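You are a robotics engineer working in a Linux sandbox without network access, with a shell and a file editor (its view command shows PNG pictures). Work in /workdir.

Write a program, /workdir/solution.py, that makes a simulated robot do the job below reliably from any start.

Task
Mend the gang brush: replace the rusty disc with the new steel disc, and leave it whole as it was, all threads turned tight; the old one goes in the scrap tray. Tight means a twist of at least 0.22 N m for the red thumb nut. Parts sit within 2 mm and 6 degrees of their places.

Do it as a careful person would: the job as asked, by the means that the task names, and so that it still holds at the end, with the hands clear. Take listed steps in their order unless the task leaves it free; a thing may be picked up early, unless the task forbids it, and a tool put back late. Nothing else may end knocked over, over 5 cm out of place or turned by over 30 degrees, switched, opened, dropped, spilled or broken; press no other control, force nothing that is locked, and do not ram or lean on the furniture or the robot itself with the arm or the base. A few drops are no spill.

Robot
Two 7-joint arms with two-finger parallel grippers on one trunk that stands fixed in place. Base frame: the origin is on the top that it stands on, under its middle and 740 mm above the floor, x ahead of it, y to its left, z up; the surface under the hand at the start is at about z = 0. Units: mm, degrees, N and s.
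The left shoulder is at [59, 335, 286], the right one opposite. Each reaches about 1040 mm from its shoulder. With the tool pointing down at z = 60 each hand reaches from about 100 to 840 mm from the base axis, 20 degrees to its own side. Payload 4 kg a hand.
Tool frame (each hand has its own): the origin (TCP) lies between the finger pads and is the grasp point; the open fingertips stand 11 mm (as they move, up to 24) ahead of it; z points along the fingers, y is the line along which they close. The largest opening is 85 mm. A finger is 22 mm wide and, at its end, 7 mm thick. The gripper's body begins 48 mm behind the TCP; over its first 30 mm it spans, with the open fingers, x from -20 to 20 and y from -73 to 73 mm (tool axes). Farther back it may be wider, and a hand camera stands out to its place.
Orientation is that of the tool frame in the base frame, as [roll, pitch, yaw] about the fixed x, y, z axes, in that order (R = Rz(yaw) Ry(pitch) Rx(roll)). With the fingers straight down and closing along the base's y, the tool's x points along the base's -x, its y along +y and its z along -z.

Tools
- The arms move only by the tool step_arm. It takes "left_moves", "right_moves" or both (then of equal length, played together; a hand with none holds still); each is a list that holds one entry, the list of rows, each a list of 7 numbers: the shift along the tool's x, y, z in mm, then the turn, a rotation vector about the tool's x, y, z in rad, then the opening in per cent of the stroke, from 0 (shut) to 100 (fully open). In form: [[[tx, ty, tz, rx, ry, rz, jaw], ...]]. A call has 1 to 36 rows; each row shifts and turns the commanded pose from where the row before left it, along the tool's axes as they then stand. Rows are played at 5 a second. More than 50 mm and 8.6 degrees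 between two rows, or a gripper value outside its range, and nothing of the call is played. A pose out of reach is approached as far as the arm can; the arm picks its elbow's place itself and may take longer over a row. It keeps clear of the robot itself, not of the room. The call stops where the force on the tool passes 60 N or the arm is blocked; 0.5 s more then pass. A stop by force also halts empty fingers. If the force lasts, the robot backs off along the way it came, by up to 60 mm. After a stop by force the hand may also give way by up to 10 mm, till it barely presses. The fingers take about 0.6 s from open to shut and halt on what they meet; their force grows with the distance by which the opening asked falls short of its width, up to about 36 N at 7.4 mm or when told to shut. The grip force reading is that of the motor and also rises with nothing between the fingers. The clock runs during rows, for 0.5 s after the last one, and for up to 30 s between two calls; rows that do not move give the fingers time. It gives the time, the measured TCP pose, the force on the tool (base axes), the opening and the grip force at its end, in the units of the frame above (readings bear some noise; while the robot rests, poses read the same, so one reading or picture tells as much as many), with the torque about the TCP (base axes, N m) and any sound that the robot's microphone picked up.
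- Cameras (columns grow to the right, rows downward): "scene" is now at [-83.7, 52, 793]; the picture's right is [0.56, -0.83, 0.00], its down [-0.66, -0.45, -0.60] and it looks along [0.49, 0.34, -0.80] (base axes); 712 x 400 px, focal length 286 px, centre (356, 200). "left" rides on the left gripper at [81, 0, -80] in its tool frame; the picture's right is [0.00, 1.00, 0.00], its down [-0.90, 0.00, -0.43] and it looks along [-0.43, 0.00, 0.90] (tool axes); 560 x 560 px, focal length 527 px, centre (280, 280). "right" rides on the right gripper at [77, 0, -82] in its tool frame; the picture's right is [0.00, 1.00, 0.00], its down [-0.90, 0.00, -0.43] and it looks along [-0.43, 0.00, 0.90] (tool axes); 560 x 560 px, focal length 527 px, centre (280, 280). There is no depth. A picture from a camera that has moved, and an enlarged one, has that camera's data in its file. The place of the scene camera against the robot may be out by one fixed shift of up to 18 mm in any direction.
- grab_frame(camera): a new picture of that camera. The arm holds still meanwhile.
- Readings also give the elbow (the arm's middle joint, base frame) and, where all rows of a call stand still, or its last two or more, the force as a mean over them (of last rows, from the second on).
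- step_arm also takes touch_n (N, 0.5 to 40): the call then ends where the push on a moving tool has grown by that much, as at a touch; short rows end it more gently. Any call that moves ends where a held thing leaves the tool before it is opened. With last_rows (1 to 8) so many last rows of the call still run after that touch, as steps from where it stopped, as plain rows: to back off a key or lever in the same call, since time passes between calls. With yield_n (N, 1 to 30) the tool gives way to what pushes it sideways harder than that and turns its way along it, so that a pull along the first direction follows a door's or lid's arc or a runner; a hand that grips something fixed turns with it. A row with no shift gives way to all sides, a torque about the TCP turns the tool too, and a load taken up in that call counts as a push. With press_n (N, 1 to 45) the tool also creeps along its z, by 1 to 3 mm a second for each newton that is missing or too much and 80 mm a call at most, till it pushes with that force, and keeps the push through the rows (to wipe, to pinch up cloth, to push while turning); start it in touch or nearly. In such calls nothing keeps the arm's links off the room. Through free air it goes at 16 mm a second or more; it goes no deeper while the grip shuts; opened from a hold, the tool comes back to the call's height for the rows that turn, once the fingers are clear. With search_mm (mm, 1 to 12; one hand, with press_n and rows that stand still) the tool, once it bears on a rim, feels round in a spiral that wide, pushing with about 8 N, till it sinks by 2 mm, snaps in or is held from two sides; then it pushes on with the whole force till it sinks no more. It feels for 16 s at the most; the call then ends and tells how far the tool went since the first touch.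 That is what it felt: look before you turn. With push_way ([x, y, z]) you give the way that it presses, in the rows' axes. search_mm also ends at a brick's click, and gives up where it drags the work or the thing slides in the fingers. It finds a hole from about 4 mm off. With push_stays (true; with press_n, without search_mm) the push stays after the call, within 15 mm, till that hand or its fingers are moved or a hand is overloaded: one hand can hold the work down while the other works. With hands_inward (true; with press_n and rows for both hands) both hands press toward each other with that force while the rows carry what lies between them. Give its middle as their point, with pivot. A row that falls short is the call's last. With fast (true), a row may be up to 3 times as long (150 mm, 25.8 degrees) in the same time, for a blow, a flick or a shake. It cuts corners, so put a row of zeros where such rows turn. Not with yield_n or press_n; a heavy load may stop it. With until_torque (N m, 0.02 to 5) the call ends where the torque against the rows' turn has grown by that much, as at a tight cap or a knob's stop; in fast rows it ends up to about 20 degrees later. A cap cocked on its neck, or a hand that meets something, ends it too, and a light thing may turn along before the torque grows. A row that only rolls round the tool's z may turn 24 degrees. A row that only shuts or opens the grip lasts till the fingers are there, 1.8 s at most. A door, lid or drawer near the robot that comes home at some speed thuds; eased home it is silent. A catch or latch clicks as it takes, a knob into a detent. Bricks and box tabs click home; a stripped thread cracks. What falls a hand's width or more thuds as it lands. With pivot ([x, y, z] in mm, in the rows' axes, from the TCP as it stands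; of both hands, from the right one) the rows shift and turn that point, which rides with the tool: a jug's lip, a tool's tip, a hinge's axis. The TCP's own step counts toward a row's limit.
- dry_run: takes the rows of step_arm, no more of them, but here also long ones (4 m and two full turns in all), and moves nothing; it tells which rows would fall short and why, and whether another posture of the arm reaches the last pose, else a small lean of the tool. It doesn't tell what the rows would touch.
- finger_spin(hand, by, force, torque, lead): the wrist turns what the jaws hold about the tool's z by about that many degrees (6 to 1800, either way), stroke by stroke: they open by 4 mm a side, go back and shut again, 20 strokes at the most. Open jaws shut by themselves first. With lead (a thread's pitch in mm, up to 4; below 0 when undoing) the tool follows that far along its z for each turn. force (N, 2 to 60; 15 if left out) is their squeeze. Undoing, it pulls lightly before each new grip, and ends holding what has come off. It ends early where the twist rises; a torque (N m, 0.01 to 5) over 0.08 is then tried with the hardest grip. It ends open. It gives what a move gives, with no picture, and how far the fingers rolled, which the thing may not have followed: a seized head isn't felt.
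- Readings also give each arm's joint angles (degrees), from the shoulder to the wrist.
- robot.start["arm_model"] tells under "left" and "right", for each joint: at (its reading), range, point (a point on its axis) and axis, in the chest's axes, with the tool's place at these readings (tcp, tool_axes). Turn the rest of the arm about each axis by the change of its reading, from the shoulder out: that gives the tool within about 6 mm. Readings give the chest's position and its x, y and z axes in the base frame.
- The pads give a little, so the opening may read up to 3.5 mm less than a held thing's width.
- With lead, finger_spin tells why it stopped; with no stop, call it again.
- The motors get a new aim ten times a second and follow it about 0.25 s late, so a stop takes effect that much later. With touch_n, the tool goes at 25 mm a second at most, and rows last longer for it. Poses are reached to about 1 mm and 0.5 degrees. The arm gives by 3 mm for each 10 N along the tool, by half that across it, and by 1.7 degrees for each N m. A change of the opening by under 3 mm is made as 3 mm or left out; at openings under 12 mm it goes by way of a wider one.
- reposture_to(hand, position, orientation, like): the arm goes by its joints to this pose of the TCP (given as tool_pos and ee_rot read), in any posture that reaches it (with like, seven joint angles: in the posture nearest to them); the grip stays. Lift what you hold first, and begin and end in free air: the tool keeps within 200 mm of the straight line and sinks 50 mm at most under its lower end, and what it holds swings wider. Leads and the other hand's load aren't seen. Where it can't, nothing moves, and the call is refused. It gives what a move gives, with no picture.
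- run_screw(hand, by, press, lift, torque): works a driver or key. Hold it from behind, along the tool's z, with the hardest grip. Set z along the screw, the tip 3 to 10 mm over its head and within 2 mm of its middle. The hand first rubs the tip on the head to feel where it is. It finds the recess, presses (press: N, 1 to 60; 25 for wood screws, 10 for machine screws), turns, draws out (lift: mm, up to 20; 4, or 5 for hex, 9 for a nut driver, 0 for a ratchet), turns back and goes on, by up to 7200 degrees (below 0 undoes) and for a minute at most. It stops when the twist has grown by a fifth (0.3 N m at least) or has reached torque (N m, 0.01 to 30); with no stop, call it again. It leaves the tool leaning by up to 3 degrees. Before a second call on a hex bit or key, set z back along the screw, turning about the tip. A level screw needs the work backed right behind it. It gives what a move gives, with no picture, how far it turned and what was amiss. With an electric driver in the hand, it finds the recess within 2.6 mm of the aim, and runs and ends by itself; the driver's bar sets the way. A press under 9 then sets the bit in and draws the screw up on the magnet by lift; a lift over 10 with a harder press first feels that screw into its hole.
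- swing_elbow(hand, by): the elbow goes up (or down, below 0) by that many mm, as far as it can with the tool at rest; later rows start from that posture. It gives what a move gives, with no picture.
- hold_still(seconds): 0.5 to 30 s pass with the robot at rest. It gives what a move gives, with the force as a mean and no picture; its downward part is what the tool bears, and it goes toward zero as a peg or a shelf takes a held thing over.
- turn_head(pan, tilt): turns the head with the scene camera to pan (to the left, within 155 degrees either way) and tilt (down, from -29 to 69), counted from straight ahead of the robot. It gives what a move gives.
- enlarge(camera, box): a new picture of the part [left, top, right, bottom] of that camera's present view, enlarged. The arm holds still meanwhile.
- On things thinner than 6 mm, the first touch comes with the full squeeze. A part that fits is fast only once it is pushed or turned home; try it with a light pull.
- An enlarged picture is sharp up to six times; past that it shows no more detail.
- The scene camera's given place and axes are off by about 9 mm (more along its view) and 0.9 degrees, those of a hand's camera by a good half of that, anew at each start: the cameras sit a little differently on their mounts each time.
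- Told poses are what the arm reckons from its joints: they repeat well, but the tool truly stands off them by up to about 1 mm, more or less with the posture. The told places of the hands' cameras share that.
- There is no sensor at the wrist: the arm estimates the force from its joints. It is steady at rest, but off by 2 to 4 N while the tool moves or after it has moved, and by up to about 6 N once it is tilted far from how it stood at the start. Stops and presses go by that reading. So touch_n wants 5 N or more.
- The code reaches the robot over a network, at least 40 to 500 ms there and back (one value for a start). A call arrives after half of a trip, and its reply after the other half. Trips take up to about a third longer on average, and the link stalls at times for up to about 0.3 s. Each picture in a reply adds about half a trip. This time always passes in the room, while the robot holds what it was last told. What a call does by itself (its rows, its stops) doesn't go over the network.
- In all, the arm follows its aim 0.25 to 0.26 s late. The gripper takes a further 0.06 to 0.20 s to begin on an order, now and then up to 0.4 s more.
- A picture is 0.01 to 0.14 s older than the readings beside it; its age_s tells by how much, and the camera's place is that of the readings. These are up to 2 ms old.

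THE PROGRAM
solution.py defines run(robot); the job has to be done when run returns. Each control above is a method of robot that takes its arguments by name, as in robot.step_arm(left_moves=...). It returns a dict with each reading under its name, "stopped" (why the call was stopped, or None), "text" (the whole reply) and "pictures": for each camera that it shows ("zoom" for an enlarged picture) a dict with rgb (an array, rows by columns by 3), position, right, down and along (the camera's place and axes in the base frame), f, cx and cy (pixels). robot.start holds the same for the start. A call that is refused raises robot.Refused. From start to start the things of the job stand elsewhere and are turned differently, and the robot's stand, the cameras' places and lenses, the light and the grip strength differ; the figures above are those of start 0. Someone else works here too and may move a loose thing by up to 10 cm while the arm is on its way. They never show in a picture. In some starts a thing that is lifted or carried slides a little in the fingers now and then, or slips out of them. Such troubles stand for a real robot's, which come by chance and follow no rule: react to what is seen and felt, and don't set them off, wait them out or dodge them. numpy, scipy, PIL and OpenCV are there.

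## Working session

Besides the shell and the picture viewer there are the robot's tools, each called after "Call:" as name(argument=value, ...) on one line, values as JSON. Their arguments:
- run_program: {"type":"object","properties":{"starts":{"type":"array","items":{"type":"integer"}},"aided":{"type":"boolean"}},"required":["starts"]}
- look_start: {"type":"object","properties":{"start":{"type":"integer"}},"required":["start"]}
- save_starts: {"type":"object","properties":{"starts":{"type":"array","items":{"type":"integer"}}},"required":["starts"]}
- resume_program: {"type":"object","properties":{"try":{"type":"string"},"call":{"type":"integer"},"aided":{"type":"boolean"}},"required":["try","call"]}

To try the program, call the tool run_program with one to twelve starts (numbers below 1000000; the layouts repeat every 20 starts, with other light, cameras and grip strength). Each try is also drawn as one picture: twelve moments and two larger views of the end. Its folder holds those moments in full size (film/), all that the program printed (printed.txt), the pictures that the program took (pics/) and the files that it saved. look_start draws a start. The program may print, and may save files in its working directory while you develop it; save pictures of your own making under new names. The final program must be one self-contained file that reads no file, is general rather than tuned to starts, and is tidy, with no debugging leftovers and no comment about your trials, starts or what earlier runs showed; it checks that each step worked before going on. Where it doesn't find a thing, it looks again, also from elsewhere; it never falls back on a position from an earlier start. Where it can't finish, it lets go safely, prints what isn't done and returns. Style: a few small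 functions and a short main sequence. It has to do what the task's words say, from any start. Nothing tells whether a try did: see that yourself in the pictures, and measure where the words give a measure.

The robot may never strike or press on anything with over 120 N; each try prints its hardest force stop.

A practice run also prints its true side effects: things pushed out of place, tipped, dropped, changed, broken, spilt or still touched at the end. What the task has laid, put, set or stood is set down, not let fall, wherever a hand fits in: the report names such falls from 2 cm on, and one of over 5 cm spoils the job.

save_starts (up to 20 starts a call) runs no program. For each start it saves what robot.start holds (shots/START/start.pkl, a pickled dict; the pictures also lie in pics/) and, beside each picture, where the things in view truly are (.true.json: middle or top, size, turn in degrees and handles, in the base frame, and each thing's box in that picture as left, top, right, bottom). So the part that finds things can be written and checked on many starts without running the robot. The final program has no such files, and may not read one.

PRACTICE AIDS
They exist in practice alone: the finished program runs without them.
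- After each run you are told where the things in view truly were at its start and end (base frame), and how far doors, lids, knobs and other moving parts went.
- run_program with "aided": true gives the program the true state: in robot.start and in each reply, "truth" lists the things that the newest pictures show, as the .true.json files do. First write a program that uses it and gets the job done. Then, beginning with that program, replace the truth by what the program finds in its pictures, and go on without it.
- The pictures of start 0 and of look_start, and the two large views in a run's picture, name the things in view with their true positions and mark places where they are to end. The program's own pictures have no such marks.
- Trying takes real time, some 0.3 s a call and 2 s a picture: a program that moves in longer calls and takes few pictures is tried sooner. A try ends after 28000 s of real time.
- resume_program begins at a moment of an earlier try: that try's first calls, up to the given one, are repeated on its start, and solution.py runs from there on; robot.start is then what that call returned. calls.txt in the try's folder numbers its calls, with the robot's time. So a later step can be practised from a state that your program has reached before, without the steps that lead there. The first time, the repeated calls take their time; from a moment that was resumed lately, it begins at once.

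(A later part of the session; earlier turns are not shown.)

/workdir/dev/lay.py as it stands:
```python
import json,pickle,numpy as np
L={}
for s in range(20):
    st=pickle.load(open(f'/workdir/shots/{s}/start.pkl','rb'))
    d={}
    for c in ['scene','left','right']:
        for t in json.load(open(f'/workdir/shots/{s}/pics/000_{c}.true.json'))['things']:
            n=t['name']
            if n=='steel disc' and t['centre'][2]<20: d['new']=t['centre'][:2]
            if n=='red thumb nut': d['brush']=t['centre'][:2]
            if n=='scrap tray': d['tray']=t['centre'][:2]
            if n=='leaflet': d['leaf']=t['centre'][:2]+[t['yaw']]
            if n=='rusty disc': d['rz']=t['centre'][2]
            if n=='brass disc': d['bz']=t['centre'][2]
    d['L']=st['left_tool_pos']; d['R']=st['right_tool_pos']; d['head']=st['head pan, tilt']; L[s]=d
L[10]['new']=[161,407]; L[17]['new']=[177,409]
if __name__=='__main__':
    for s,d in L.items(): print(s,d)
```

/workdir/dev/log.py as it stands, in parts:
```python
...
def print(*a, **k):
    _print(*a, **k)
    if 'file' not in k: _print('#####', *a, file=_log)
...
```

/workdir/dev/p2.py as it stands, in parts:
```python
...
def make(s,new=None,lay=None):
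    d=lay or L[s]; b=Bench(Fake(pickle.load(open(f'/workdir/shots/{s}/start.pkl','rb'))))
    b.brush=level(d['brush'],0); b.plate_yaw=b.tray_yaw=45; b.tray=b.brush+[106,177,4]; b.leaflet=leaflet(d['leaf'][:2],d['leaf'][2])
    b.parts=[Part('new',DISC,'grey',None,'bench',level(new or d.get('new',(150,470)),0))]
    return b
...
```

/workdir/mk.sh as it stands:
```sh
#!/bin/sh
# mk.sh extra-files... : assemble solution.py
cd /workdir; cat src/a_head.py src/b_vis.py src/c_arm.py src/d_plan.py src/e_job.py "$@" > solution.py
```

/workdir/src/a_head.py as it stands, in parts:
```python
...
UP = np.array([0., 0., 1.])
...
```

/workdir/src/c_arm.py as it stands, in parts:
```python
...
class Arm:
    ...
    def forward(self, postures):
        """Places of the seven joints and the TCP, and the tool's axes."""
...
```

```bash
cd /workdir; sh mk.sh; cd dev; cat > carry.py <<'E'
from p2 import *
import re,glob
b=make(9); A={a.hand[0]:a for a in b.arms}
for f in sorted(glob.glob('../runs/024*/log.txt')+glob.glob('../runs/02[56]*/log.txt')):
    out=[]; cur=None; last=None
    for i,l in enumerate(open(f)):
        if i>900: break
        g=re.match(r'\d+ ([\d.]+) \(\d+\) (\w+) ([rl]) (\S+) \[(.*?)\].* o ([\d.]+) q \[(.*?)\]',l)
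        if not g: continue
        q=np.array(g[7].split(),float); a=A[g[3]]
        if 'lift' in g[4] and float(g[6])>10: cur=[q]; t=[float(g[1])]
        elif cur and g[2]=='repo': cur.append(q); t.append(float(g[1]))
        elif cur:
            if len(cur)>1:
                path=np.linspace(cur[:-1],cur[1:],12,axis=1).reshape(-1,7); P,ax=a.forward(path); up=ax@(ax[0].T@UP)
                out.append('%d°/%d'%(np.degrees(np.arccos(up[:,2].min().clip(-1,1))),P[:,7,2].max()))
            cur=None
    print(f[8:-8].replace('_start','/').ljust(7),*out)
E
python carry.py
```

```text
024/11  33°/353 0°/184 33°/188 27°/297 33°/185 1°/180 2°/181 17°/224 26°/293 17°/236 1°/182 0°/184
024/13  0°/186 46°/508 0°/181 16°/223 10°/307 0°/181 1°/179 0°/178 17°/226 1°/182 48°/507 14°/213
024/15 
024/22  1°/182 1°/181 0°/180 0°/180 2°/183 1°/181 21°/232 2°/180 44°/241 0°/180 0°/179 0°/180
024/25  1°/183 1°/186 3°/190 0°/181 0°/184 1°/182 0°/178 0°/183 0°/179 3°/189 1°/182 5°/191
024/4   0°/180 0°/184 0°/185 1°/178 1°/180 1°/188 0°/179 1°/182 1°/179 0°/182 0°/185 0°/180
025/16 
025/18  0°/182 0°/182 18°/256 0°/182 19°/254 1°/182 41°/231 21°/243 0°/182 40°/246 0°/180 0°/181
025/19  35°/316 32°/213 24°/330 25°/282 25°/410 1°/182 1°/186 18°/236 6°/352 16°/346 19°/236 1°/180
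025/35 
025/7   1°/185 0°/179 1°/182 2°/178 9°/215 1°/190 21°/258 11°/225 2°/178 2°/180 0°/178 6°/205
025/8   0°/180 0°/177 1°/179 1°/180 13°/297 1°/191 3°/182 18°/234 0°/179 0°/177 0°/176 0°/182
025/9   7°/247 36°/188 35°/190 19°/270 25°/405 1°/183 0°/182 18°/229 18°/232 15°/345 18°/236 1°/182
026/16  0°/185 13°/177 41°/179 1°/179 46°/180 0°/180 18°/245 15°/240 2°/180 18°/258 25°/287 3°/185
026/26  23°/436 35°/188 38°/312 36°/194 32°/311 1°/183 60°/471 0°/181 0°/181 24°/236 29°/447 15°/351 5°/242
026/29  15°/338 35°/193 35°/193 46°/497 24°/405 1°/187 1°/185 20°/229 57°/518 16°/351 18°/229 1°/182
026/34  35°/329 37°/200 33°/309 38°/203 46°/373 1°/187 30°/290 39°/453 38°/328 32°/237 31°/215 22°/254 12°/213
026/35  0°/185 21°/319 1°/182 10°/219 3°/181 1°/181 0°/181 3°/184 10°/216 1°/181 21°/248 11°/275
026/39  33°/328 36°/190 35°/193 32°/314 34°/215 1°/186 0°/182 16°/237 18°/232 27°/360 17°/232 1°/181 6°/242
```

```bash
cd /workdir && ls && cat mk.sh mkdev.sh && wc -l src/*.py && cat src/a_head.py src/b_vis.py
```

```text
dev
log.txt
mk.sh
mkdev.sh
pics
runs
shots
solution.py
src
start0
tab.py
#!/bin/sh
# mk.sh extra-files... : assemble solution.py
cd /workdir; cat src/a_head.py src/b_vis.py src/c_arm.py src/d_plan.py src/e_job.py "$@" > solution.py
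#!/bin/sh
cd /workdir; sh mk.sh dev/log.py "$@"
sed -i 's/^    return points.reshape(-1, 3)\[score.argmax()\] if score.max/    globals()["_score"] = [score.max()]\n&/' solution.py
  122 src/a_head.py
  149 src/b_vis.py
  109 src/c_arm.py
  154 src/d_plan.py
  371 src/e_job.py
  905 total
"""Mend the gang brush: undo the nut, unstack, swap the rusty disc for the new one, restack, tighten."""
from collections import namedtuple
from contextlib import suppress
from dataclasses import dataclass

import cv2
import numpy as np
from numpy.linalg import norm
from scipy import ndimage
from scipy.optimize import minimize
from scipy.signal import fftconvolve
from scipy.spatial.transform import Rotation

UP = np.array([0., 0., 1.])
LEAN = 40        # leaning so far, the hand clears the spindle and its camera is straight over the grip
HOVER = 180      # height of the TCP between moves
PLAY = 12        # how much wider than a part the fingers open
TIP = 127        # height of the spindle's tip
SEATS = (52, 64, 76, 88, 100, 112)    # heights of the undersides: discs and spacers in turn, then the nut
PERCH = 121      # where the loose nut's underside rests on the tip
PITCH = 1.5
STROKES = 50     # more than the whole thread takes
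TWIST = 0.35     # N m: well over the 0.22 asked for, and under what makes the fingers slip
REST = {'left': (-135, 15, 0, 60, 0, 60, 0), 'right': (50, 0, 0, 60, 0, 60, 0)}

Shape = namedtuple('Shape', 'width height rings')    # rings: radii of the edges on its upper face
DISC = Shape(55, 12, (14.6, 7.25))
SPACER = Shape(24, 12, (11.9, 7.25))
NUT = Shape(34, 20, (16.5, 5))
SPINDLE = Shape(12, 0, (4,))
PLATE = np.array([55, 32])                           # half sides of the brush's foot
TRAY = np.array([65, 55])
LEAFLET = 420                                        # width of the standing leaflet
WOOD = (.2, .28)                                     # the bench's tint under a neutral light
TINTS = {'grey': (0, 0), 'brass': (.21, .63), 'rusty': (.34, .18), 'red': (.84, .07)}
DISCS = {'grey': 'steel disc', 'brass': 'brass disc', 'rusty': 'rusty disc'}
SPACERS = {'grey': 'spacer'}

Plan = namedtuple('Plan', 'arm posture heading lean sweep merit', defaults=[0, 0, 0, 0])


@dataclass(eq=False)
class Part:
    name: str
    shape: Shape
    colour: str
    seat: float               # height of its underside on the finished brush
    place: str = 'spindle'    # or 'bench', 'tray', 'hand', 'lost'
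    at: np.ndarray = None     # middle of its underside


class Setback(Exception):
    """A step did not work out."""


class Moved(Setback):
    """A part is no longer where it was left."""


class DeadEnd(Exception):
    """There is nothing left to try."""


# ---------------------------------------------------------------- geometry

def level(xy, z):
    return np.array([xy[0], xy[1], z], float)


def direction(degrees):
    angle = np.radians(degrees)
    return np.stack([np.cos(angle), np.sin(angle), 0 * angle], -1)


def tool_axes(heading, lean):
    """Orientation of a hand whose fingers lean from straight down toward the heading."""
    angles = np.stack(np.broadcast_arrays(heading, 180 - lean), -1)
    return Rotation.from_euler('ZY', angles, degrees=True).as_matrix() * [-1, -1, 1]


def finger_reach(opening):
    """How far the fingertips stand ahead of the TCP; they swing on 57 mm links."""
    return -29 + 53 * np.sqrt(1 - ((opening / 2 - 5) / 57) ** 2)


def grip_offset(shape, heading, lean):
    """From a part's underside to the TCP of a grip whose pads end just above that underside."""
    reach, (cos, sin, _) = finger_reach(shape.width), direction(lean)
    return (shape.height / 2 - 3.5 + 11 * sin + reach * cos) * UP - (reach - 10) * sin * direction(heading)


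def hand_balls(opening):
    """Balls (x, y, z, radius) that enclose the hand and wrist, in the tool frame."""
    side, end = opening / 2, finger_reach(opening - PLAY)
    half = [(x, side + 3.5, end - 3, 3.5) for x in (-8, 0, 8)]
    half += [(-4, side + 5, end - 17, 8), (4, side + 5, end - 17, 8), (0, side + 12, end - 42, 15),
             (0, 42 + side / 4, -62, 21), (0, 10, -85, 36), (52, 25, -148, 23)]
    middle = [(-44, 0, -105, 25), (78, 0, -98, 30)] + [(0, 0, z, 46) for z in (-130, -180, -230, -280)]
    return np.array(half + [(x, -y, z, r) for x, y, z, r in half] + middle)


def block(xy, top, radius=0, half=(0, 0), yaw=0):
    """An upright obstacle: a rectangle with these half sides, grown by the radius."""
    return (*xy[:2], *direction(yaw)[:2], *half, radius, top)


TRUNK = [block((0, 0), 60, 55), block((-33, 0), 90, 15, (92, 18)), block((-25, 0), 350, 22, (25, 0)),
         block((-95, 0), 850, 28, (45, 0))]
WALLS = [block((380, -380), 2000, 90, (2000, 100), 45),    # grown by what the elbow may stray from its plan
         block((-340, -340), 2000, 0, (100, 2000), 45)]


def gap(points, blocks):
    """Distance from each point to the nearest block, below zero inside one."""
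    x, y, cos, sin, long, wide, radius, top = np.transpose(blocks)
    dx, dy, above = points[..., :1] - x, points[..., 1:2] - y, points[..., 2:] - top

    def both(a, b):
        return np.hypot(np.maximum(a, 0), np.maximum(b, 0)) + np.minimum(np.maximum(a, b), 0)
    return both(both(abs(dx * cos + dy * sin) - long, abs(dy * cos - dx * sin) - wide) - radius, above).min(-1)


# ---------------------------------------------------------------- pictures

class View:
    """A picture with its camera's pose, corrected by a shift (mm) and a turn (rad / 100) in its own axes."""

    def __init__(self, picture, mount=None):
        mount = np.zeros(6) if mount is None else mount
        axes = np.column_stack([picture['right'], picture['down'], picture['along']])
        self.at = picture['position'] + axes @ mount[:3]
        self.axes = axes @ Rotation.from_rotvec(mount[3:] / 100).as_matrix()
        self.rgb, self.f, self.middle = picture['rgb'], picture['f'], np.array([picture['cx'], picture['cy']]) - .5

    def pixels(self, points):
        ray = (points - self.at) @ self.axes
        return self.middle + self.f * ray[..., :2] / np.maximum(ray[..., 2:], 1)

    def colours(self, points):
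        """Log colours at a sheet of points."""
        pixels = self.pixels(points).astype('f4')
        rgb = cv2.remap(self.rgb, pixels, None, cv2.INTER_LINEAR, borderMode=cv2.BORDER_REPLICATE)
        return np.log(rgb + np.float32(15))

    def tints(self, points):
        """Log ratios of red to green and of green to blue, as they would be under a neutral light."""
        return -np.diff(cv2.GaussianBlur(self.colours(points), (0, 0), 1)) - colour_cast(self.rgb)

    def sees(self, points):
        pixels = self.pixels(points)
        return ((pixels > 0) & (pixels < self.rgb.shape[1::-1])).all(-1)


def colour_cast(rgb):
    """How far light and camera have shifted the tint of the bench's wood."""
    tints = -np.diff(np.log(cv2.blur(rgb, (5, 5))[::8, ::8] + 15.)).reshape(-1, 2) - WOOD
    cast = np.array([.1, .12])    # begin on the warm side, away from the floor's and the leaflet's tints
    for within in (.25, .15, .1):
        wood = tints[norm(tints - cast, axis=1) < within]
        cast = np.median(wood, 0) if len(wood) else cast
    return cast.astype('f4')


def sheet(middle, reach, step):
    """A level square of points."""
    count = int(reach / step)
    y, x = np.mgrid[-count:count + 1, -count:count + 1] * step
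    return middle + np.dstack([x, y, 0 * x])


def calibrate(picture, tcp, axes, opening):
    """The correction of a hand camera's pose that puts the fingertips' outline where the picture shows it."""
    side, end = opening / 2, finger_reach(opening)
    edges = [edge for way in (-1, 1) for t in np.linspace(0, 1, 12) for edge in (
        (9.4, way * (side + 2 + 3.5 * t), end - 1.6, .7, 0, .7),
        (6 - 12 * t, way * side, end, 0, -way, 0),
        (-11, way * side, end - 6 - 12 * t, 0, -way, 0))]
    points, outward = tcp + np.array(edges)[:, :3] @ axes.T, np.array(edges)[:, 3:] @ axes.T
    light = cv2.GaussianBlur(np.log(picture['rgb'].max(2) + np.float32(10)), (0, 0), 1)

    def contrast(view, places, spread):
        outer, inner = (ndimage.map_coordinates(light, view.pixels(places + way * outward).T[::-1], order=1)
                        for way in (spread, -spread))
        return np.tanh(1.5 * (outer - inner)).mean(0)

    told = View(picture)
    shifts = np.mgrid[-21:22:1.5, -14:15, -21:22:1.5].reshape(3, -1).T @ axes.T
    mount = np.r_[shifts[contrast(told, points - shifts[:, None], 1.2).argmax()] @ told.axes, 0, 0, 0]
    for spread in (.7, .3):
        simplex = mount + np.vstack([np.zeros(6), spread * np.eye(6)])
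        mount = minimize(lambda m: .002 * m[3:] @ m[3:] - contrast(View(picture, m), points, spread), mount,
                         method='Nelder-Mead', options={'initial_simplex': simplex, 'xatol': .02}).x
    return mount if contrast(View(picture, mount), points, 1.2) > .5 else None


def find(view, shape, colour, near, reach, others=()):
    """The middle of a round part's upper face, within reach of near and at its height, or None."""
    step = .8 * (view.at[2] - near[2]) / view.f
    points = sheet(near, reach + shape.width / 2, step)
    colours = cv2.GaussianBlur(view.colours(points), (0, 0), 1.2)
    dy, dx = np.gradient(colours, axis=(0, 1))
    edges = ((dx + 1j * dy) ** 2).sum(2) / ((dx * dx + dy * dy).sum(2) + .035 ** 2)
    spokes = sheet(0, shape.width / 2 + 4 * step, step) @ [1, 1j, 0]

    def round_mean(image, radius, phase=0):
        """Mean on the circle round each point; of edges, with phase 2: 1 if they run along it, -1 if across."""
        ring = np.exp(-.5 * ((abs(spokes) - radius) / step) ** 2)
        return fftconvolve(image, ring / ring.sum() * np.exp(-1j * phase * np.angle(spokes)), 'same').real

    away, body = norm(points - near, axis=2), .38 * shape.width
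    score = np.mean([round_mean(edges, radius, 2) for radius in shape.rings], 0) - .15 * (away > 12)
    score *= view.sees(points) & (away <= reach)
    if shape == DISC:      # its bristles run outward
        score *= round_mean(edges, body, 2) < -.12
    if shape == SPACER:    # it is black, unlike a disc's hub
        score *= round_mean(colours.mean(2), body) < np.log(.7 * np.median(view.rgb.max(2)))
    if colour:
        tint = np.dstack([round_mean(layer, body) for layer in cv2.split(view.tints(points))])
        score *= norm(tint - TINTS[colour], axis=2) == np.min([norm(tint - each, axis=2) for each in TINTS.values()], 0)
    for other in others:
        score *= norm(points[..., :2] - other[:2], axis=2) > 15
    return points.reshape(-1, 3)[score.argmax()] if score.max() > .45 else None


def largest(mask):
    labels = ndimage.label(mask)[0]
    return mask & (labels == np.bincount(labels.ravel(), mask.ravel()).argmax())


def hull(mask):
    if not mask.any():
        return mask
    return cv2.fillConvexPoly(np.zeros_like(mask, 'u1'), cv2.convexHull(cv2.findNonZero(mask.astype('u1'))), 1) > 0


def lone_patch(mask, within, size):
    """Index of the patch of about that many pixels across that stands most on its own."""
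    inner, outer = (ndimage.uniform_filter(mask * 1., int(share * size) | 1) for share in (.8, 1.8))
    return np.unravel_index((within * inner * (1 - outer) ** 2).argmax(), mask.shape)


def find_tray(view, near, reach):
    """Middle, yaw and half sides of what is seen of the tray, which is red at both its foot and its rim."""
    points = sheet(level(near, 0), reach, 2)
    red = largest(view.sees(points) & (view.tints(points)[..., 0] > .5) & (view.tints(points + 30 * UP)[..., 0] > .5))
    if not red.any():
        raise Setback('the scrap tray is not in view')
    middle, sides, yaw = cv2.minAreaRect(points[red][:, :2].astype('f4'))
    return level(middle, 4), yaw + 90 * (sides[0] < sides[1]), np.sort(sides)[::-1] / 2


def find_plate_yaw(view, brush):
    """The yaw at which the brush's foot would cover the least bare wood."""
    points = sheet(level(brush, 8), norm(PLATE), 1)
    wood = points[view.tints(points).sum(2) > .2]
    return min(range(0, 180, 3), key=lambda yaw: (gap(wood, [block(brush, 20, half=PLATE, yaw=yaw)]) < 0).sum())


def leaflet_blocks(outline, brush):
    """Steps that enclose the standing leaflet; the long side of its outline next to the brush is its foot."""
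    corners = cv2.approxPolyDP(cv2.convexHull(outline[:, :2].astype('f4')), 12, True)[:, 0]
    sides = [(a, b) for a, b in zip(corners, np.roll(corners, -1, 0)) if norm(b - a) > 250]
    if not sides:
        return []
    a, b = min(sides, key=lambda side: norm(np.mean(side, 0) - brush[:2]))
    yaw, half = np.degrees(np.arctan2(*(b - a)[::-1])), max(norm(b - a), LEAFLET) / 2
    near, along = (a, half) if norm(a) < norm(b) else (b, -half)    # its far end may be hidden
    foot = level(near, 0) + along * direction(yaw)
    return [block(foot + (96 + z / 4) * direction(yaw + 90), z + 55, 10, (half + 15, 96 - z / 4), yaw)
            for z in range(0, 260, 53)]
```

```bash
cd /workdir && cat src/c_arm.py src/d_plan.py
```

```text
# ---------------------------------------------------------------- the arms

class Arm:
    """One arm: its kinematics and its plain moves."""

    def __init__(self, robot, hand):
        self.robot, self.hand, self.reply = robot, hand, robot.start
        model, chest = robot.start['arm_model'][hand], np.array(robot.start['chest position'])
        self.zero, self.range, self.axis = (np.array(model[key]) for key in ('at', 'range', 'axis'))
        self.point, self.tcp, self.axes = model['point'] + chest, model['tcp'] + chest, np.transpose(model['tool_axes'])
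        self.opening, self.aim = 85, self.pose()
        self.mount = calibrate(robot.start['pictures'][hand], *self.aim, self.read('opening'))
        self.station = None    # how it takes hold on the spindle
        self.spindle = None    # where it sees the spindle from there

    def read(self, name):
        return np.array(self.reply[f'{self.hand}_{name}'])

    def pose(self):
        return self.read('tool_pos'), Rotation.from_euler('xyz', self.read('ee_rot'), degrees=True).as_matrix()

    def holds(self, part):
        return -5 < self.read('opening') - part.shape.width < 4

    def view(self):
        picture = self.robot.grab_frame(camera=self.hand)['pictures'][self.hand]
        if self.mount is None and self.opening:
            self.mount = calibrate(picture, *self.pose(), self.read('opening'))
        return View(picture, self.mount)

    def forward(self, postures):
        """Places of the seven joints and the TCP, and the tool's axes."""
        axes, shift, places = np.eye(3), np.zeros(3), []
        for i, point in enumerate(self.point):
            places.append(axes @ point + shift)
            turn = np.multiply.outer(postures[..., i] - self.zero[i], self.axis[i])
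            axes = axes @ Rotation.from_rotvec(turn, degrees=True).as_matrix()
            shift = places[-1] - axes @ point
        return np.stack(np.broadcast_arrays(*places, axes @ self.tcp + shift), -2), axes @ self.axes

    def postures(self, tcp, axes, flip):
        """Joint angles that reach these poses with the elbow up; flip (1 or -1) picks the wrist's side."""
        straight, rest = self.forward(np.zeros(7))
        upper, fore, hand = np.diff(straight[1::2, 2])
        x, y, z = (tcp - hand * axes[..., 2] - level(straight[0], straight[1, 2])).T
        bend = np.arccos(np.clip((x * x + y * y + z * z - upper ** 2 - fore ** 2) / (2 * upper * fore), -1, 1))
        tilt = np.arctan2(np.hypot(x, y), z) - np.arctan2(fore * np.sin(bend), upper + fore * np.cos(bend))
        swing, way = np.arctan2(y, x), self.axis[0, 2]
        forearm = Rotation.from_euler('ZY', np.column_stack([swing, tilt + bend]))
        wrist = (forearm.inv() * Rotation.from_matrix(axes @ rest.T)).as_euler('ZYZ')
        wrist = (wrist + (flip < 0) * np.array([np.pi, 0, np.pi])) * [-way, flip, -way]
        return (np.degrees(np.column_stack([swing * way, tilt, 0 * x, bend, wrist])) + 180) % 360 - 180

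    def clearance(self, postures, balls, blocks):
        """Least distance between the blocks and the forearm, wrist and hand."""
        places, axes = self.forward(postures)
        hand = places[:, 7:] + balls[:, :3] @ axes.transpose(0, 2, 1)
        forearm = np.linspace(places[:, 3], places[:, 5], 6, axis=1)
        return np.minimum((gap(hand, blocks) - balls[:, 3]).min(1), gap(forearm, blocks).min(1) - 55)

    def call(self, tool, **args):
        try:
            self.reply = getattr(self.robot, tool)(**args)
        except self.robot.Refused as why:
            raise Setback(f'{tool} was refused: {why}') from None
        if self.reply['stopped']:
            self.aim = self.pose()
        return self.reply['stopped'] or ''

    def slide(self, goal, axes=None, stride=40, **guard):
        """Move the TCP along a straight line; tells whether something stopped it."""
        start, before = self.aim
        axes = before if axes is None else axes
        turn = Rotation.from_matrix(before.T @ axes).as_rotvec()
        n = min(int(max(norm(goal - start) / stride, norm(turn) / .14)) + 1, 36)
        steps = (goal - start) / n @ (before @ Rotation.from_rotvec(np.outer(range(n), turn / n)).as_matrix())
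        rows = [[*step.tolist(), *(turn / n).tolist(), self.opening / .85] for step in steps]
        if self.call('step_arm', **{f'{self.hand}_moves': [rows]}, **guard):
            return True
        if norm(self.pose()[0] - goal) > 10:
            self.aim = self.pose()
            raise Setback(f'the {self.hand} hand fell short')
        self.aim = goal, axes
        return False

    def rise(self, z, **guard):
        return self.slide(level(self.aim[0], z), **guard)

    def grip(self, opening):
        self.opening = opening
        self.slide(self.aim[0])

    def swing(self, posture, most=70):
        """Go by the joints, in hops short enough to keep to the straight line between the postures."""
        start = self.read('joint angles')
        for hop in np.linspace(start, posture, int(abs(posture - start).max() / most) + 2)[1:]:
            places, axes = self.forward(hop)
            try:
                stopped = self.call('reposture_to', hand=self.hand, position=places[7].tolist(), like=hop.tolist(),
                                    orientation=Rotation.from_matrix(axes).as_euler('xyz', degrees=True).tolist())
            except Setback:
                if most < 15:
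                    raise
                return self.swing(posture, most / 2)
            if stopped:
                raise Setback(stopped)
            self.aim = places[7], axes


# ---------------------------------------------------------------- planning

class Bench:
    """What is known of the work place, and the choice of ways through it."""

    def __init__(self, robot):
        self.robot = robot
        self.arms = [Arm(robot, 'right'), Arm(robot, 'left')]    # the one at work comes first
        self.parts, self.leaflet = [], []
        self.top = self.spots = None                             # points of the bench top, and those with free room
        self.brush = self.plate_yaw = self.tray = self.tray_yaw = None
        self.current, self.failed = None, []                     # the plan in use, and those that led to a setback
        self.gauge = None                                        # a slanting look at the tight nut: plan and result

    def map(self, view):
        """Lay out the bench from the scene camera; gives the likeliest place of a loose disc."""
        step = 4
        points = sheet(np.array([250, 250, 0]), 600, step)
        tint, seen = view.tints(points), view.sees(points)
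        tint -= np.median(tint[seen & (abs(norm(points, axis=2) - 140) < 40)], 0)
        wood = ndimage.binary_opening(seen & (abs(tint) < .08).all(2), iterations=2)
        wood &= largest(ndimage.binary_dilation(wood, iterations=10))
        top = hull(wood)
        pale = ndimage.binary_fill_holes(top & ~wood & (abs(tint[..., 0] + .12) < .12))
        leaflet = largest(ndimage.binary_opening(pale, iterations=12))
        leaflet = pale & ndimage.binary_dilation(leaflet, iterations=40, mask=pale)
        nut = points[lone_patch(tint[..., 0] > .3, top & ~leaflet, 44 / step)]
        self.brush = level(nut + (view.at - nut) * TIP / view.at[2], 0)
        self.tray, self.tray_yaw, _ = find_tray(view, self.brush, 400)
        self.leaflet = leaflet_blocks(points[leaflet], self.brush)
        room = step * ndimage.distance_transform_edt(wood)
        self.top, self.spots = (points[::5, ::5][mask[::5, ::5]] for mask in (top, room > 50))
        return points[lone_patch(~wood, top & ~leaflet & (gap(points, TRUNK) > 50), DISC.width / step)]

    def blocks(self, arm, target=None):
        """The obstacles for an arm; whatever stands at the target is the work itself, not an obstacle."""
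        things = [block(part.at, part.at[2] + part.shape.height, part.shape.width / 2)
                  for part in self.parts if part.place in ('bench', 'tray')]
        if self.brush is not None:
            empty = [part.seat for part in self.parts if part.seat and part.place in ('bench', 'hand')]
            stack = min(empty, default=PERCH + NUT.height)
            things += [block(self.brush, stack, DISC.width / 2), block(self.brush, TIP + 5, SPINDLE.width)]
        things = [thing for thing in things if target is None or norm(thing[:2] - target[:2]) > 10]
        for other in self.arms:
            things += [block(other.point[0], 340 if other is arm else 700, 47), block(other.point[0], 215, 56)]
        if self.plate_yaw is not None:
            things.append(block(self.brush, 8, half=PLATE, yaw=self.plate_yaw))
        if self.tray is not None:
            for side in range(4):
                yaw, (out, along) = self.tray_yaw + 90 * side, np.roll(TRAY, side)
                things.append(block(self.tray + (out - 2) * direction(yaw), 30, 2, (0, along - 2), yaw))
        return things + self.leaflet + TRUNK + WALLS

    def plan(self, arm, shape, at, lean=LEAN, sweep=0, back=0):
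        """The best way to come straight down on a part (or short of it by back) and roll there by sweep, or None."""
        rolls = np.linspace(0, sweep, abs(sweep) // 10 + 1)
        share, roll = np.transpose([(1, 0), (.7, 0), (.4, 0), (.15, 0)] + [(0, roll) for roll in rolls])
        headings = np.arange(0, 360, 10)
        stages = (headings[:, None] + roll).ravel()
        tcp = at + grip_offset(shape, stages, lean) - back * direction(stages)
        tcp[:, 2] += np.resize(share, len(tcp)) * (HOVER - tcp[:, 2])
        blocks, plans = self.blocks(arm, at), []
        for flip in (1, -1):
            postures = arm.postures(tcp, tool_axes(stages, lean), flip)
            clear = arm.clearance(postures, hand_balls(shape.width + PLAY), blocks).reshape(len(headings), -1).min(1)
            for heading, room, way in zip(headings, clear, postures.reshape(len(headings), -1, 7)):
                slack = min((way - arm.range[:, 0]).min(), (arm.range[:, 1] - way).min(), way[:, 3].min() - 15)
                whirl = abs(np.diff(way, axis=0)).max()
                if room > 1 and slack > 1 and whirl < 60:
                    travel = abs(way[0] - arm.read('joint angles')).max()
                    failures = sum(bad.arm is arm and abs(bad.posture - way[0]).max() < 30 for bad in self.failed)
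                    bend = 35 if at[2] > TIP else min(abs(way[:, 5]).min(), 35)
                    merit = min(room, 20) + min(slack, 10) + min(bend / 1.5, 2 * bend - 27) + abs(sweep) / 3
                    merit -= travel / 7 + 12 * failures
                    plans.append(Plan(arm, way[0], heading, lean, sweep, merit))
        return self.best(plans)

    def best(self, plans):
        """The best of the plans there are; a change of arms counts against one."""
        return max(filter(None, plans), key=lambda plan: plan.merit - 15 * (plan.arm is not self.arms[0]), default=None)

    def plan_for(self, arm, place, part=None):
        """How this arm would take hold of a part, or let go of it, on the spindle, in the tray or where it lies."""
        if place == 'spindle':
            arm.station = arm.station or self.plan(arm, DISC, level(self.brush, SEATS[0]))
            return arm.station
        return self.plan(arm, part.shape, part.at if place == part.place else self.tray)

    def corner_plan(self, part):
        """How to get at a loose part that lies in a tight corner, with the hand at another lean."""
        leans = () if part.place == 'spindle' else (0, 20, 55)
        return self.best(self.plan(arm, part.shape, part.at, lean) for arm in self.arms for lean in leans)

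    def spin_plan(self, way):
        """How to take the nut from above, with room to roll it down (1) or up (-1)."""
        return self.best(self.plan(arm, NUT, level(self.brush, SEATS[-1]), 0, -sweep * way)
                         for arm in self.arms for sweep in (40, 70, 100, 130, 160))

    def parking(self, arm, part, lean, goal):
        """A free spot where this arm can leave a part, and whence an arm can take it on to the goal."""
        takers = [other for other in self.arms if self.plan_for(other, 'tray' if goal == 'tray' else 'spindle', part)]
        others = [block(other.at, 20, other.shape.width / 2) for other in self.parts if other.place == 'bench']
        others += [block(self.tray, 30, half=TRAY, yaw=self.tray_yaw), block(self.brush, 8, max(PLATE) - 15)]
        free = [spot for spot in self.spots if gap(spot, others) > part.shape.width / 2 + 35]
        choices = []
        for spot in sorted(free, key=lambda spot: norm(spot - self.brush)):
            plan = self.plan(arm, part.shape, spot, lean)
            onward = plan and self.best(self.plan(other, part.shape, spot) for other in takers)
            if onward:
                merit = plan.merit + onward.merit - 15 * (onward.arm is not arm)
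                choices.append((merit - norm(spot - self.brush) / 8, plan, spot))
            if len(choices) == 25:
                break
        return max(choices, key=lambda choice: choice[0])[1:] if choices else (None, None)

    def route(self, arm, end):
        """Stops on a short way to a posture that keeps clear of things: straight, over the top, or round."""
        start, blocks = arm.read('joint angles'), self.blocks(arm)
        balls = np.vstack([hand_balls(85), (0, 0, 0, DISC.width / 2)])
        at_ends = min(arm.clearance(np.array([start, end]), balls, blocks).min(), 20)
        detours = np.random.default_rng(0).normal((0, -10, 0, 0, 0, 0, 0), (15, 10, 0, 20, 20, 20, 20), (150, 2, 7))
        detours[:5] = np.outer((0, -6, -12, -24, -40), np.eye(7)[1])[:, None]
        choices = []
        for detour in detours:
            stops = np.clip([start, start + detour[0], end + detour[1], end], *(arm.range + [1, -1]).T)
            path = np.linspace(stops[:-1], stops[1:], 20, axis=1).reshape(-1, 7)
            tcp = arm.forward(path)[0][:, 7]
            room = min(arm.clearance(path, balls, blocks).min(), tcp[:, 2].min() - 120, at_ends)
            if not detour.any() and room > at_ends - 4:
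                return [end]
            length = norm(np.diff(tcp, axis=0), axis=1).sum()
            if room > min(at_ends - 3, 2):
                choices.append((room - length / 40 - abs(detour).max() / 10, stops[1:] if detour.any() else [end]))
        if not choices:
            raise Setback(f'no clear way for the {arm.hand} arm')
        return max(choices, key=lambda choice: choice[0])[1]

    def travel(self, plan):
        """Swing an arm to where its plan begins, once the other has made room; gives that arm."""
        if plan is None:
            raise Setback('no arm gets there')
        if plan.arm is not self.arms[0]:
            self.rest()
            self.arms.reverse()
        self.current = plan
        for stop in self.route(plan.arm, plan.posture):
            plan.arm.swing(stop)
        return plan.arm

    def rest(self):
        arm = self.arms[0]
        self.travel(Plan(arm, np.array(REST[arm.hand])))
```

```bash
cd /workdir && cat src/e_job.py; ls dev runs | head -150
```

```text
# ---------------------------------------------------------------- looking

def look_at(bench, target, back, arms=None):
    """A picture of a place from above, taken from that far back, or None if no arm gets there."""
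    plan = bench.best(bench.plan(arm, DISC, level(target, HOVER - 25), back=back) for arm in arms or bench.arms)
    try:
        return bench.travel(plan).view()
    except Setback:
        return None


def sight(bench, view, part, reach):
    """Tells whether the view shows the part within reach of where it should be, and notes its place."""
    others = [other.at for other in bench.parts if other is not part and other.place in ('bench', 'tray')]
    top = view and find(view, part.shape, part.colour, part.at + part.shape.height * UP, reach, others)
    if top is not None:
        part.at = level(top, part.at[2])
    return top is not None


def search(bench, part):
    """Sweep the bench with a hand camera, from where the part should be outward, till two views agree on it."""
    near = part.at
    for back in (100, 30):
        unseen = bench.top[norm(bench.top - near, axis=1) < 450]
        while len(unseen):
            part.at = level(unseen[norm(unseen - near, axis=1).argmin()], near[2])
            unseen = unseen[norm((unseen - part.at)[:, :2], axis=1) > 100]
            if sight(bench, look_at(bench, part.at, back), part, 170):
                if sight(bench, look_at(bench, part.at, 0) or look_at(bench, part.at, 60), part, 10):
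                    return
    raise DeadEnd(f'the {part.name} is nowhere to be seen')


def inspect_tray(bench, arms=None):
    """Measure the tray with a hand camera, from elsewhere if not all of it shows."""
    for back in (130, 100, 160, 70):
        view = look_at(bench, bench.tray, back, arms)
        if view:
            bench.tray, bench.tray_yaw, half = find_tray(view, bench.tray, 200)
            if abs(half - TRAY).max() < 6:
                return
    raise Setback('no view shows the whole tray')


def note_resting_place(bench, part):
    in_tray = gap(part.at, [block(bench.tray, 99, half=TRAY, yaw=bench.tray_yaw)]) < -10
    on_foot = gap(part.at, [block(bench.brush, 99, half=PLATE, yaw=bench.plate_yaw)]) < 0
    part.place, part.at = 'tray' if in_tray else 'bench', level(part.at, bench.tray[2] if in_tray else 8 * on_foot)


def find_again(bench, part):
    """Look for a lost part on the spindle, then on the bench."""
    bench.arms[0].grip(DISC.width + PLAY)
    near, part.at = part.at, level(bench.brush, PERCH if part.shape == NUT else part.seat)
    if part.seat and sight(bench, look_at(bench, bench.brush, 0), part, 3):
        part.place = 'spindle'
        return
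    part.at = level(near, 0)
    search(bench, part)
    note_resting_place(bench, part)


def identify(bench, seat):
    """The part that lies on top of the stack, at this height."""
    shape, names = (SPACER, SPACERS) if SEATS.index(seat) % 2 else (DISC, DISCS)
    for back in (0, 10, 20):
        view = look_at(bench, bench.brush, back)
        for colour, name in names.items():
            part = Part(name, shape, colour, seat, at=level(bench.brush, seat))
            if sight(bench, view, part, 4):
                bench.parts.append(part)
                return part
    raise DeadEnd(f'the part at height {seat} is not as expected')


def overview(bench):
    """Swing both arms out of the scene camera's way and map the bench; gives that camera's view."""
    for arm in bench.arms:
        arm.rise(max(arm.aim[0][2], 340))
    for arm in bench.arms[::-1]:
        arm.swing(np.array(REST[arm.hand]))
    for pan, tilt in ((50, 58), (25, 52), (75, 62)):
        bench.robot.turn_head(pan=pan, tilt=tilt)
        scene = View(bench.robot.grab_frame(camera='scene')['pictures']['scene'])
        with suppress(Setback):
            bench.map(scene)
            return scene
    raise DeadEnd('the scene camera does not show the work')


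def survey(bench):
    """Find the nut, the tray and the new disc; the nut's place also sets the scene camera's map right."""
    scene = overview(bench)
    if (plan := bench.spin_plan(-1)) and plan.arm is not bench.arms[0]:
        bench.arms.reverse()
    nut = Part('nut', NUT, 'red', SEATS[-1], at=level(bench.brush, SEATS[-1]))
    search(bench, nut)
    scene.at += level(nut.at - bench.brush, 0)
    new = Part('new disc', DISC, 'grey', None, 'bench', bench.map(scene))
    bench.brush = level(nut.at, 0)
    bench.plate_yaw = find_plate_yaw(bench.arms[0].view(), bench.brush)
    if sight(bench, look_at(bench, bench.brush, 100), nut, 10):
        bench.gauge = bench.current, nut.at
    inspect_tray(bench)
    search(bench, new)
    bench.parts += [nut, new]
    return nut, new


def sits_low(bench, nut):
    """Tells whether the same slanting look as at first shows the nut at the same height."""
    if bench.gauge is None:
        return nut.at[2] < nut.seat + 2
    plan, first = bench.gauge
    top = find(bench.travel(plan).view(), NUT, nut.colour, first + NUT.height * UP, 10)
    return top is not None and norm((top - first)[:2]) < 1.5


# ---------------------------------------------------------------- handling

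def take(bench, part, plan):
    """Come down on a part, steering by two looks on the way, and lift it."""
    arm = bench.travel(plan)
    offset, axes = grip_offset(part.shape, plan.heading, plan.lean), tool_axes(plan.heading, plan.lean)
    arm.grip(part.shape.width + PLAY)
    planned = part.at
    for height, reach in ((HOVER, 130), (part.at[2] + offset[2] + 45, 15)):
        arm.slide(level(part.at + offset, height), axes)
        if part.place == 'spindle':
            sight(bench, arm.view(), part, 3)
        elif not sight(bench, arm.view(), part, reach):
            part.place = 'lost'
            raise Moved('it is not where it was')
        if norm(part.at - planned) > 6:
            raise Moved('it has moved')
    arm.slide(level(part.at + offset, height))
    if arm.slide(part.at + offset, stride=5, touch_n=9) and arm.aim[0][2] > part.at[2] + offset[2] + 3:
        raise Setback('something is in the way of the hand')
    arm.grip(0)
    lift(arm, part)


def lift(arm, part):
    part.place = 'hand'
    if not arm.holds(part) or arm.rise(HOVER, stride=15) or not arm.holds(part):
        raise Setback('the fingers do not hold it')


def lower(arm, part, offset, at, touch_n, early):
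    """Feel the held part down to its place, let go and rise; it may touch that much early."""
    goal = at + offset
    touched = arm.slide(goal - 12 * UP, stride=3.5, touch_n=touch_n)
    if not arm.holds(part) or not touched or arm.aim[0][2] > goal[2] + early:
        raise Setback('it did not come down on its place')
    arm.grip(part.shape.width + PLAY)
    part.place, part.at = 'lost', at
    arm.rise(HOVER)


def set_down(bench, part, plan, spot):
    arm = bench.travel(plan)
    offset = grip_offset(part.shape, plan.heading, plan.lean)
    arm.slide(level(spot + offset, spot[2] + offset[2] + 40), tool_axes(plan.heading, plan.lean))
    lower(arm, part, offset, spot, touch_n=7, early=10)
    if not sight(bench, arm.view(), part, 25):
        raise Setback('it is not where it was put')
    note_resting_place(bench, part)


def park(bench, part, goal):
    plan, spot = bench.parking(bench.arms[0], part, bench.current.lean, goal)
    if plan:
        bench.spots = bench.spots[norm(bench.spots - spot, axis=1) > 30]
    set_down(bench, part, plan, spot)


def scrap(bench, part):
    inspect_tray(bench, bench.arms[:1])
    set_down(bench, part, bench.plan_for(bench.arms[0], 'tray', part), bench.tray)
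    inspect_tray(bench)
    note_resting_place(bench, part)


def measure_spindle(bench, arm):
    """See the spindle's tip from where parts will be lined up with it, so that the camera's errors cancel."""
    heading = bench.travel(arm.station).station.heading
    arm.grip(DISC.width + PLAY)
    arm.slide(level(bench.brush, TIP + 6) + grip_offset(DISC, heading, LEAN), tool_axes(heading, LEAN))
    arm.spindle = find(arm.view(), SPINDLE, None, level(bench.brush, TIP), 4)
    arm.rise(HOVER)
    if arm.spindle is None:
        raise Setback('the spindle does not show')


def thread_on(bench, part):
    """Line the held part's hole up with the spindle by eye and slide it down."""
    arm = bench.travel(bench.arms[0].station)
    offset = grip_offset(part.shape, arm.station.heading, LEAN)
    arm.slide(level(arm.spindle, TIP + 20) + offset, tool_axes(arm.station.heading, LEAN))
    if arm.rise(TIP + 6 + offset[2], stride=5, touch_n=9):
        raise Setback('it hangs too low in the fingers')
    for _ in range(6):
        top = find(arm.view(), part.shape, part.colour, arm.pose()[0] - offset + part.shape.height * UP, 12)
        if top is None:
            raise Setback('it does not lie level in the fingers')
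        error = level(arm.spindle - top, 0)
        if norm(error) < .6:
            break
        arm.slide(arm.aim[0] + .75 * error)
    seat = level(arm.spindle, PERCH if part.shape == NUT else part.seat)
    lower(arm, part, level(arm.aim[0] - seat, offset[2]), seat, touch_n=11, early=4)
    if not sight(bench, arm.view(), part, 4):
        raise Setback('it is not on the spindle')
    part.place = 'spindle'


def pulls_free(arm):
    """Shut the fingers on the nut and try it with a light pull."""
    arm.grip(0)
    return not arm.rise(arm.aim[0][2] + 8, stride=1.5, touch_n=8)


def stroke(bench, nut, way):
    """Take the nut from above and turn it down (1) or up (-1) as far as the wrist has room; tells what stopped it."""
    plan = bench.spin_plan(way)
    arm = bench.travel(plan)
    arm.grip(NUT.width + PLAY)
    goal = level(bench.brush, nut.at[2]) + grip_offset(NUT, 0, 0)
    arm.slide(level(goal, HOVER), tool_axes(plan.heading, 0))
    if arm.slide(goal, stride=5, touch_n=9):
        raise Setback('something is in the way of the hand')
    room = abs(arm.reply.get(f"{arm.hand} joints allow a turn about the tool's z of", (360, 360))[way < 0]) - 20
    if room < 30:
        raise Setback('the wrist has no room to roll')
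    by, limit = way * min(abs(plan.sweep), room), {'torque': TWIST} if way > 0 else {}
    stopped = arm.call('finger_spin', hand=arm.hand, by=by, lead=way * PITCH, force=25, **limit)
    arm.aim, rolled = arm.pose(), arm.reply.get('fingers rolled', 0)
    if arm.read('opening') < NUT.width - 5:
        nut.place = 'lost'
        raise Setback('the fingers did not meet it')
    bench.brush = level(arm.aim[0], 0)
    nut.at = level(bench.brush, np.clip(nut.at[2] - PITCH * rolled / 360, nut.seat, PERCH))
    if 'come off' in stopped or (way < 0 and nut.at[2] == PERCH and pulls_free(arm)):
        arm.opening = 0
        lift(arm, nut)
    else:
        arm.grip(NUT.width + PLAY)
        arm.rise(HOVER)
    return stopped


def unscrew(bench, nut):
    for _ in range(STROKES):
        stroke(bench, nut, -1)
        if nut.place == 'hand':
            return
    raise DeadEnd('the nut does not come off')


# ---------------------------------------------------------------- the job

def carry(bench, part, goal):
    """Take a part up, and on to the tray or the spindle if one arm does both with ease."""
    picks = [bench.plan_for(arm, part.place, part) for arm in bench.arms]
    easy = [pick for pick in picks if pick and pick.merit > 0]
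    direct = goal != 'bench' and bench.best(pick for pick in easy if bench.plan_for(pick.arm, goal, part))
    if not direct:
        return take(bench, part, bench.best(easy or picks + [bench.corner_plan(part)]))
    if goal == 'spindle' and direct.arm.spindle is None:
        return measure_spindle(bench, direct.arm)
    take(bench, part, direct)
    (scrap if goal == 'tray' else thread_on)(bench, part)


def regroup(bench, part, why):
    """After a setback, get the hand clear and take stock."""
    print(f'{part.name}: {why}')
    arm = bench.arms[0]
    if part.place == 'hand' and not arm.holds(part):
        part.place, part.at = 'lost', level(arm.pose()[0], 0)
        arm.grip(part.shape.width + PLAY)
    elif not isinstance(why, Moved):
        bench.failed.append(bench.current)
        if bench.current is arm.station:
            arm.station = arm.spindle = None
    arm.rise(max(arm.aim[0][2], HOVER))


def shift(bench, part, goal):
    """Bring a part to the bench, the tray or the spindle, from wherever it gets to on the way."""
    for _ in range(24):
        if part.place == 'lost':
            find_again(bench, part)
        if part.place == goal:
            return
        try:
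            if part.place == 'hand':
                park(bench, part, goal)
            elif part.place == 'spindle' and part.shape == NUT:
                unscrew(bench, part)
            else:
                carry(bench, part, goal)
        except Setback as why:
            regroup(bench, part, why)
    raise DeadEnd(f'the {part.name} did not get to the {goal}')


def run_down(bench, nut):
    """Turn the nut down till two grips in a row find it tight; tells whether it then sits on the stack."""
    tight = 0
    for _ in range(STROKES):
        try:
            tight = tight + 1 if 'rose to the torque' in stroke(bench, nut, 1) else 0
            if tight >= 2:
                return sits_low(bench, nut)
        except Setback as why:
            regroup(bench, nut, why)
            shift(bench, nut, 'spindle')
    return False


def fasten(bench, nut):
    """Put the nut on and tighten it; one that binds high up is taken off and started anew."""
    for again in range(3):
        if again:
            shift(bench, nut, 'bench')
        shift(bench, nut, 'spindle')
        if run_down(bench, nut):
            return
    raise DeadEnd('the nut did not come tight on the stack')


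def unstack(bench):
    """Lay the parts aside down to the rusty disc; gives that, and the others from the lowest up."""
    aside = []
    for seat in SEATS[-2::-1]:
        part = identify(bench, seat)
        if part.colour == 'rusty':
            return part, aside
        shift(bench, part, 'bench')
        aside.insert(0, part)
    raise DeadEnd('no disc looks rusty')


def withdraw(bench):
    """Lay down whatever is still held and take the arm away."""
    for part in bench.parts:
        if part.place == 'hand':
            shift(bench, part, 'bench')
    bench.rest()


def run(robot):
    bench = Bench(robot)
    try:
        nut, new = survey(bench)
        shift(bench, nut, 'bench')
        rusty, aside = unstack(bench)
        shift(bench, rusty, 'tray')
        new.seat, rusty.seat = rusty.seat, None
        for part in [new] + aside:
            shift(bench, part, 'spindle')
        fasten(bench, nut)
        print('The brush is mended.')
    except (Setback, DeadEnd) as why:
        print(f'Not done: {why}.', *(f'{part.name}: {part.place};' for part in bench.parts))
    try:
        withdraw(bench)
    except (Setback, DeadEnd) as why:
        print(f'The arm is not back at rest: {why}.')
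dev:
cal.py
carry.py
clean_v1.py
e1.py
e10.py
e11.py
e2.py
e3.py
e4.py
e5.py
e6.py
e7.py
e8.py
e9.py
ed.py
g1.py
g2.py
kin.py
lay.py
lib.py
log.py
mont.py
p1.py
p2.py
p3.py
p4.py
p5.py
post.py
probe.py
q1.py
q2.py
q3.py
q4.py
r1.py
scores.py
show.sh
sim.py
sim2.py
slips.py
st1.py
t1.py
t2.py
t3.py
t4.py
t5.py
t6.py
t7.py
tints.py
tints2.py
tints3.py
v1.py
v2.py
v3.py
v4.py
x1.py

runs:
002_start1
003_start1
004_start1
005_start1
006_start1
007_start1
008_start1
009_start1
010_start1
011_start1
012_start0
012_start1
012_start11
013_start2
013_start4
013_start5
014_start0
014_start10
014_start12
014_start14
014_start15
014_start17
014_start5
014_start6
015_start2
016_start2
017_start0
017_start1
017_start15
017_start2
018_start1
019_start0
019_start1
019_start12
019_start2
019_start5
019_start6
020_start10
020_start13
020_start14
020_start15
020_start17
020_start3
021_start15
022_start15
023_start15
024_start11
024_start13
024_start15
024_start22
024_start25
024_start4
025_start16
025_start18
025_start19
025_start35
025_start7
025_start8
025_start9
026_start16
026_start26
026_start29
026_start34
026_start35
026_start39
027_start100
027_start101
027_start102
027_start103
027_start104
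027_start105
028_start110
028_start111
028_start112
028_start113
028_start115
028_start117
029_start12
```

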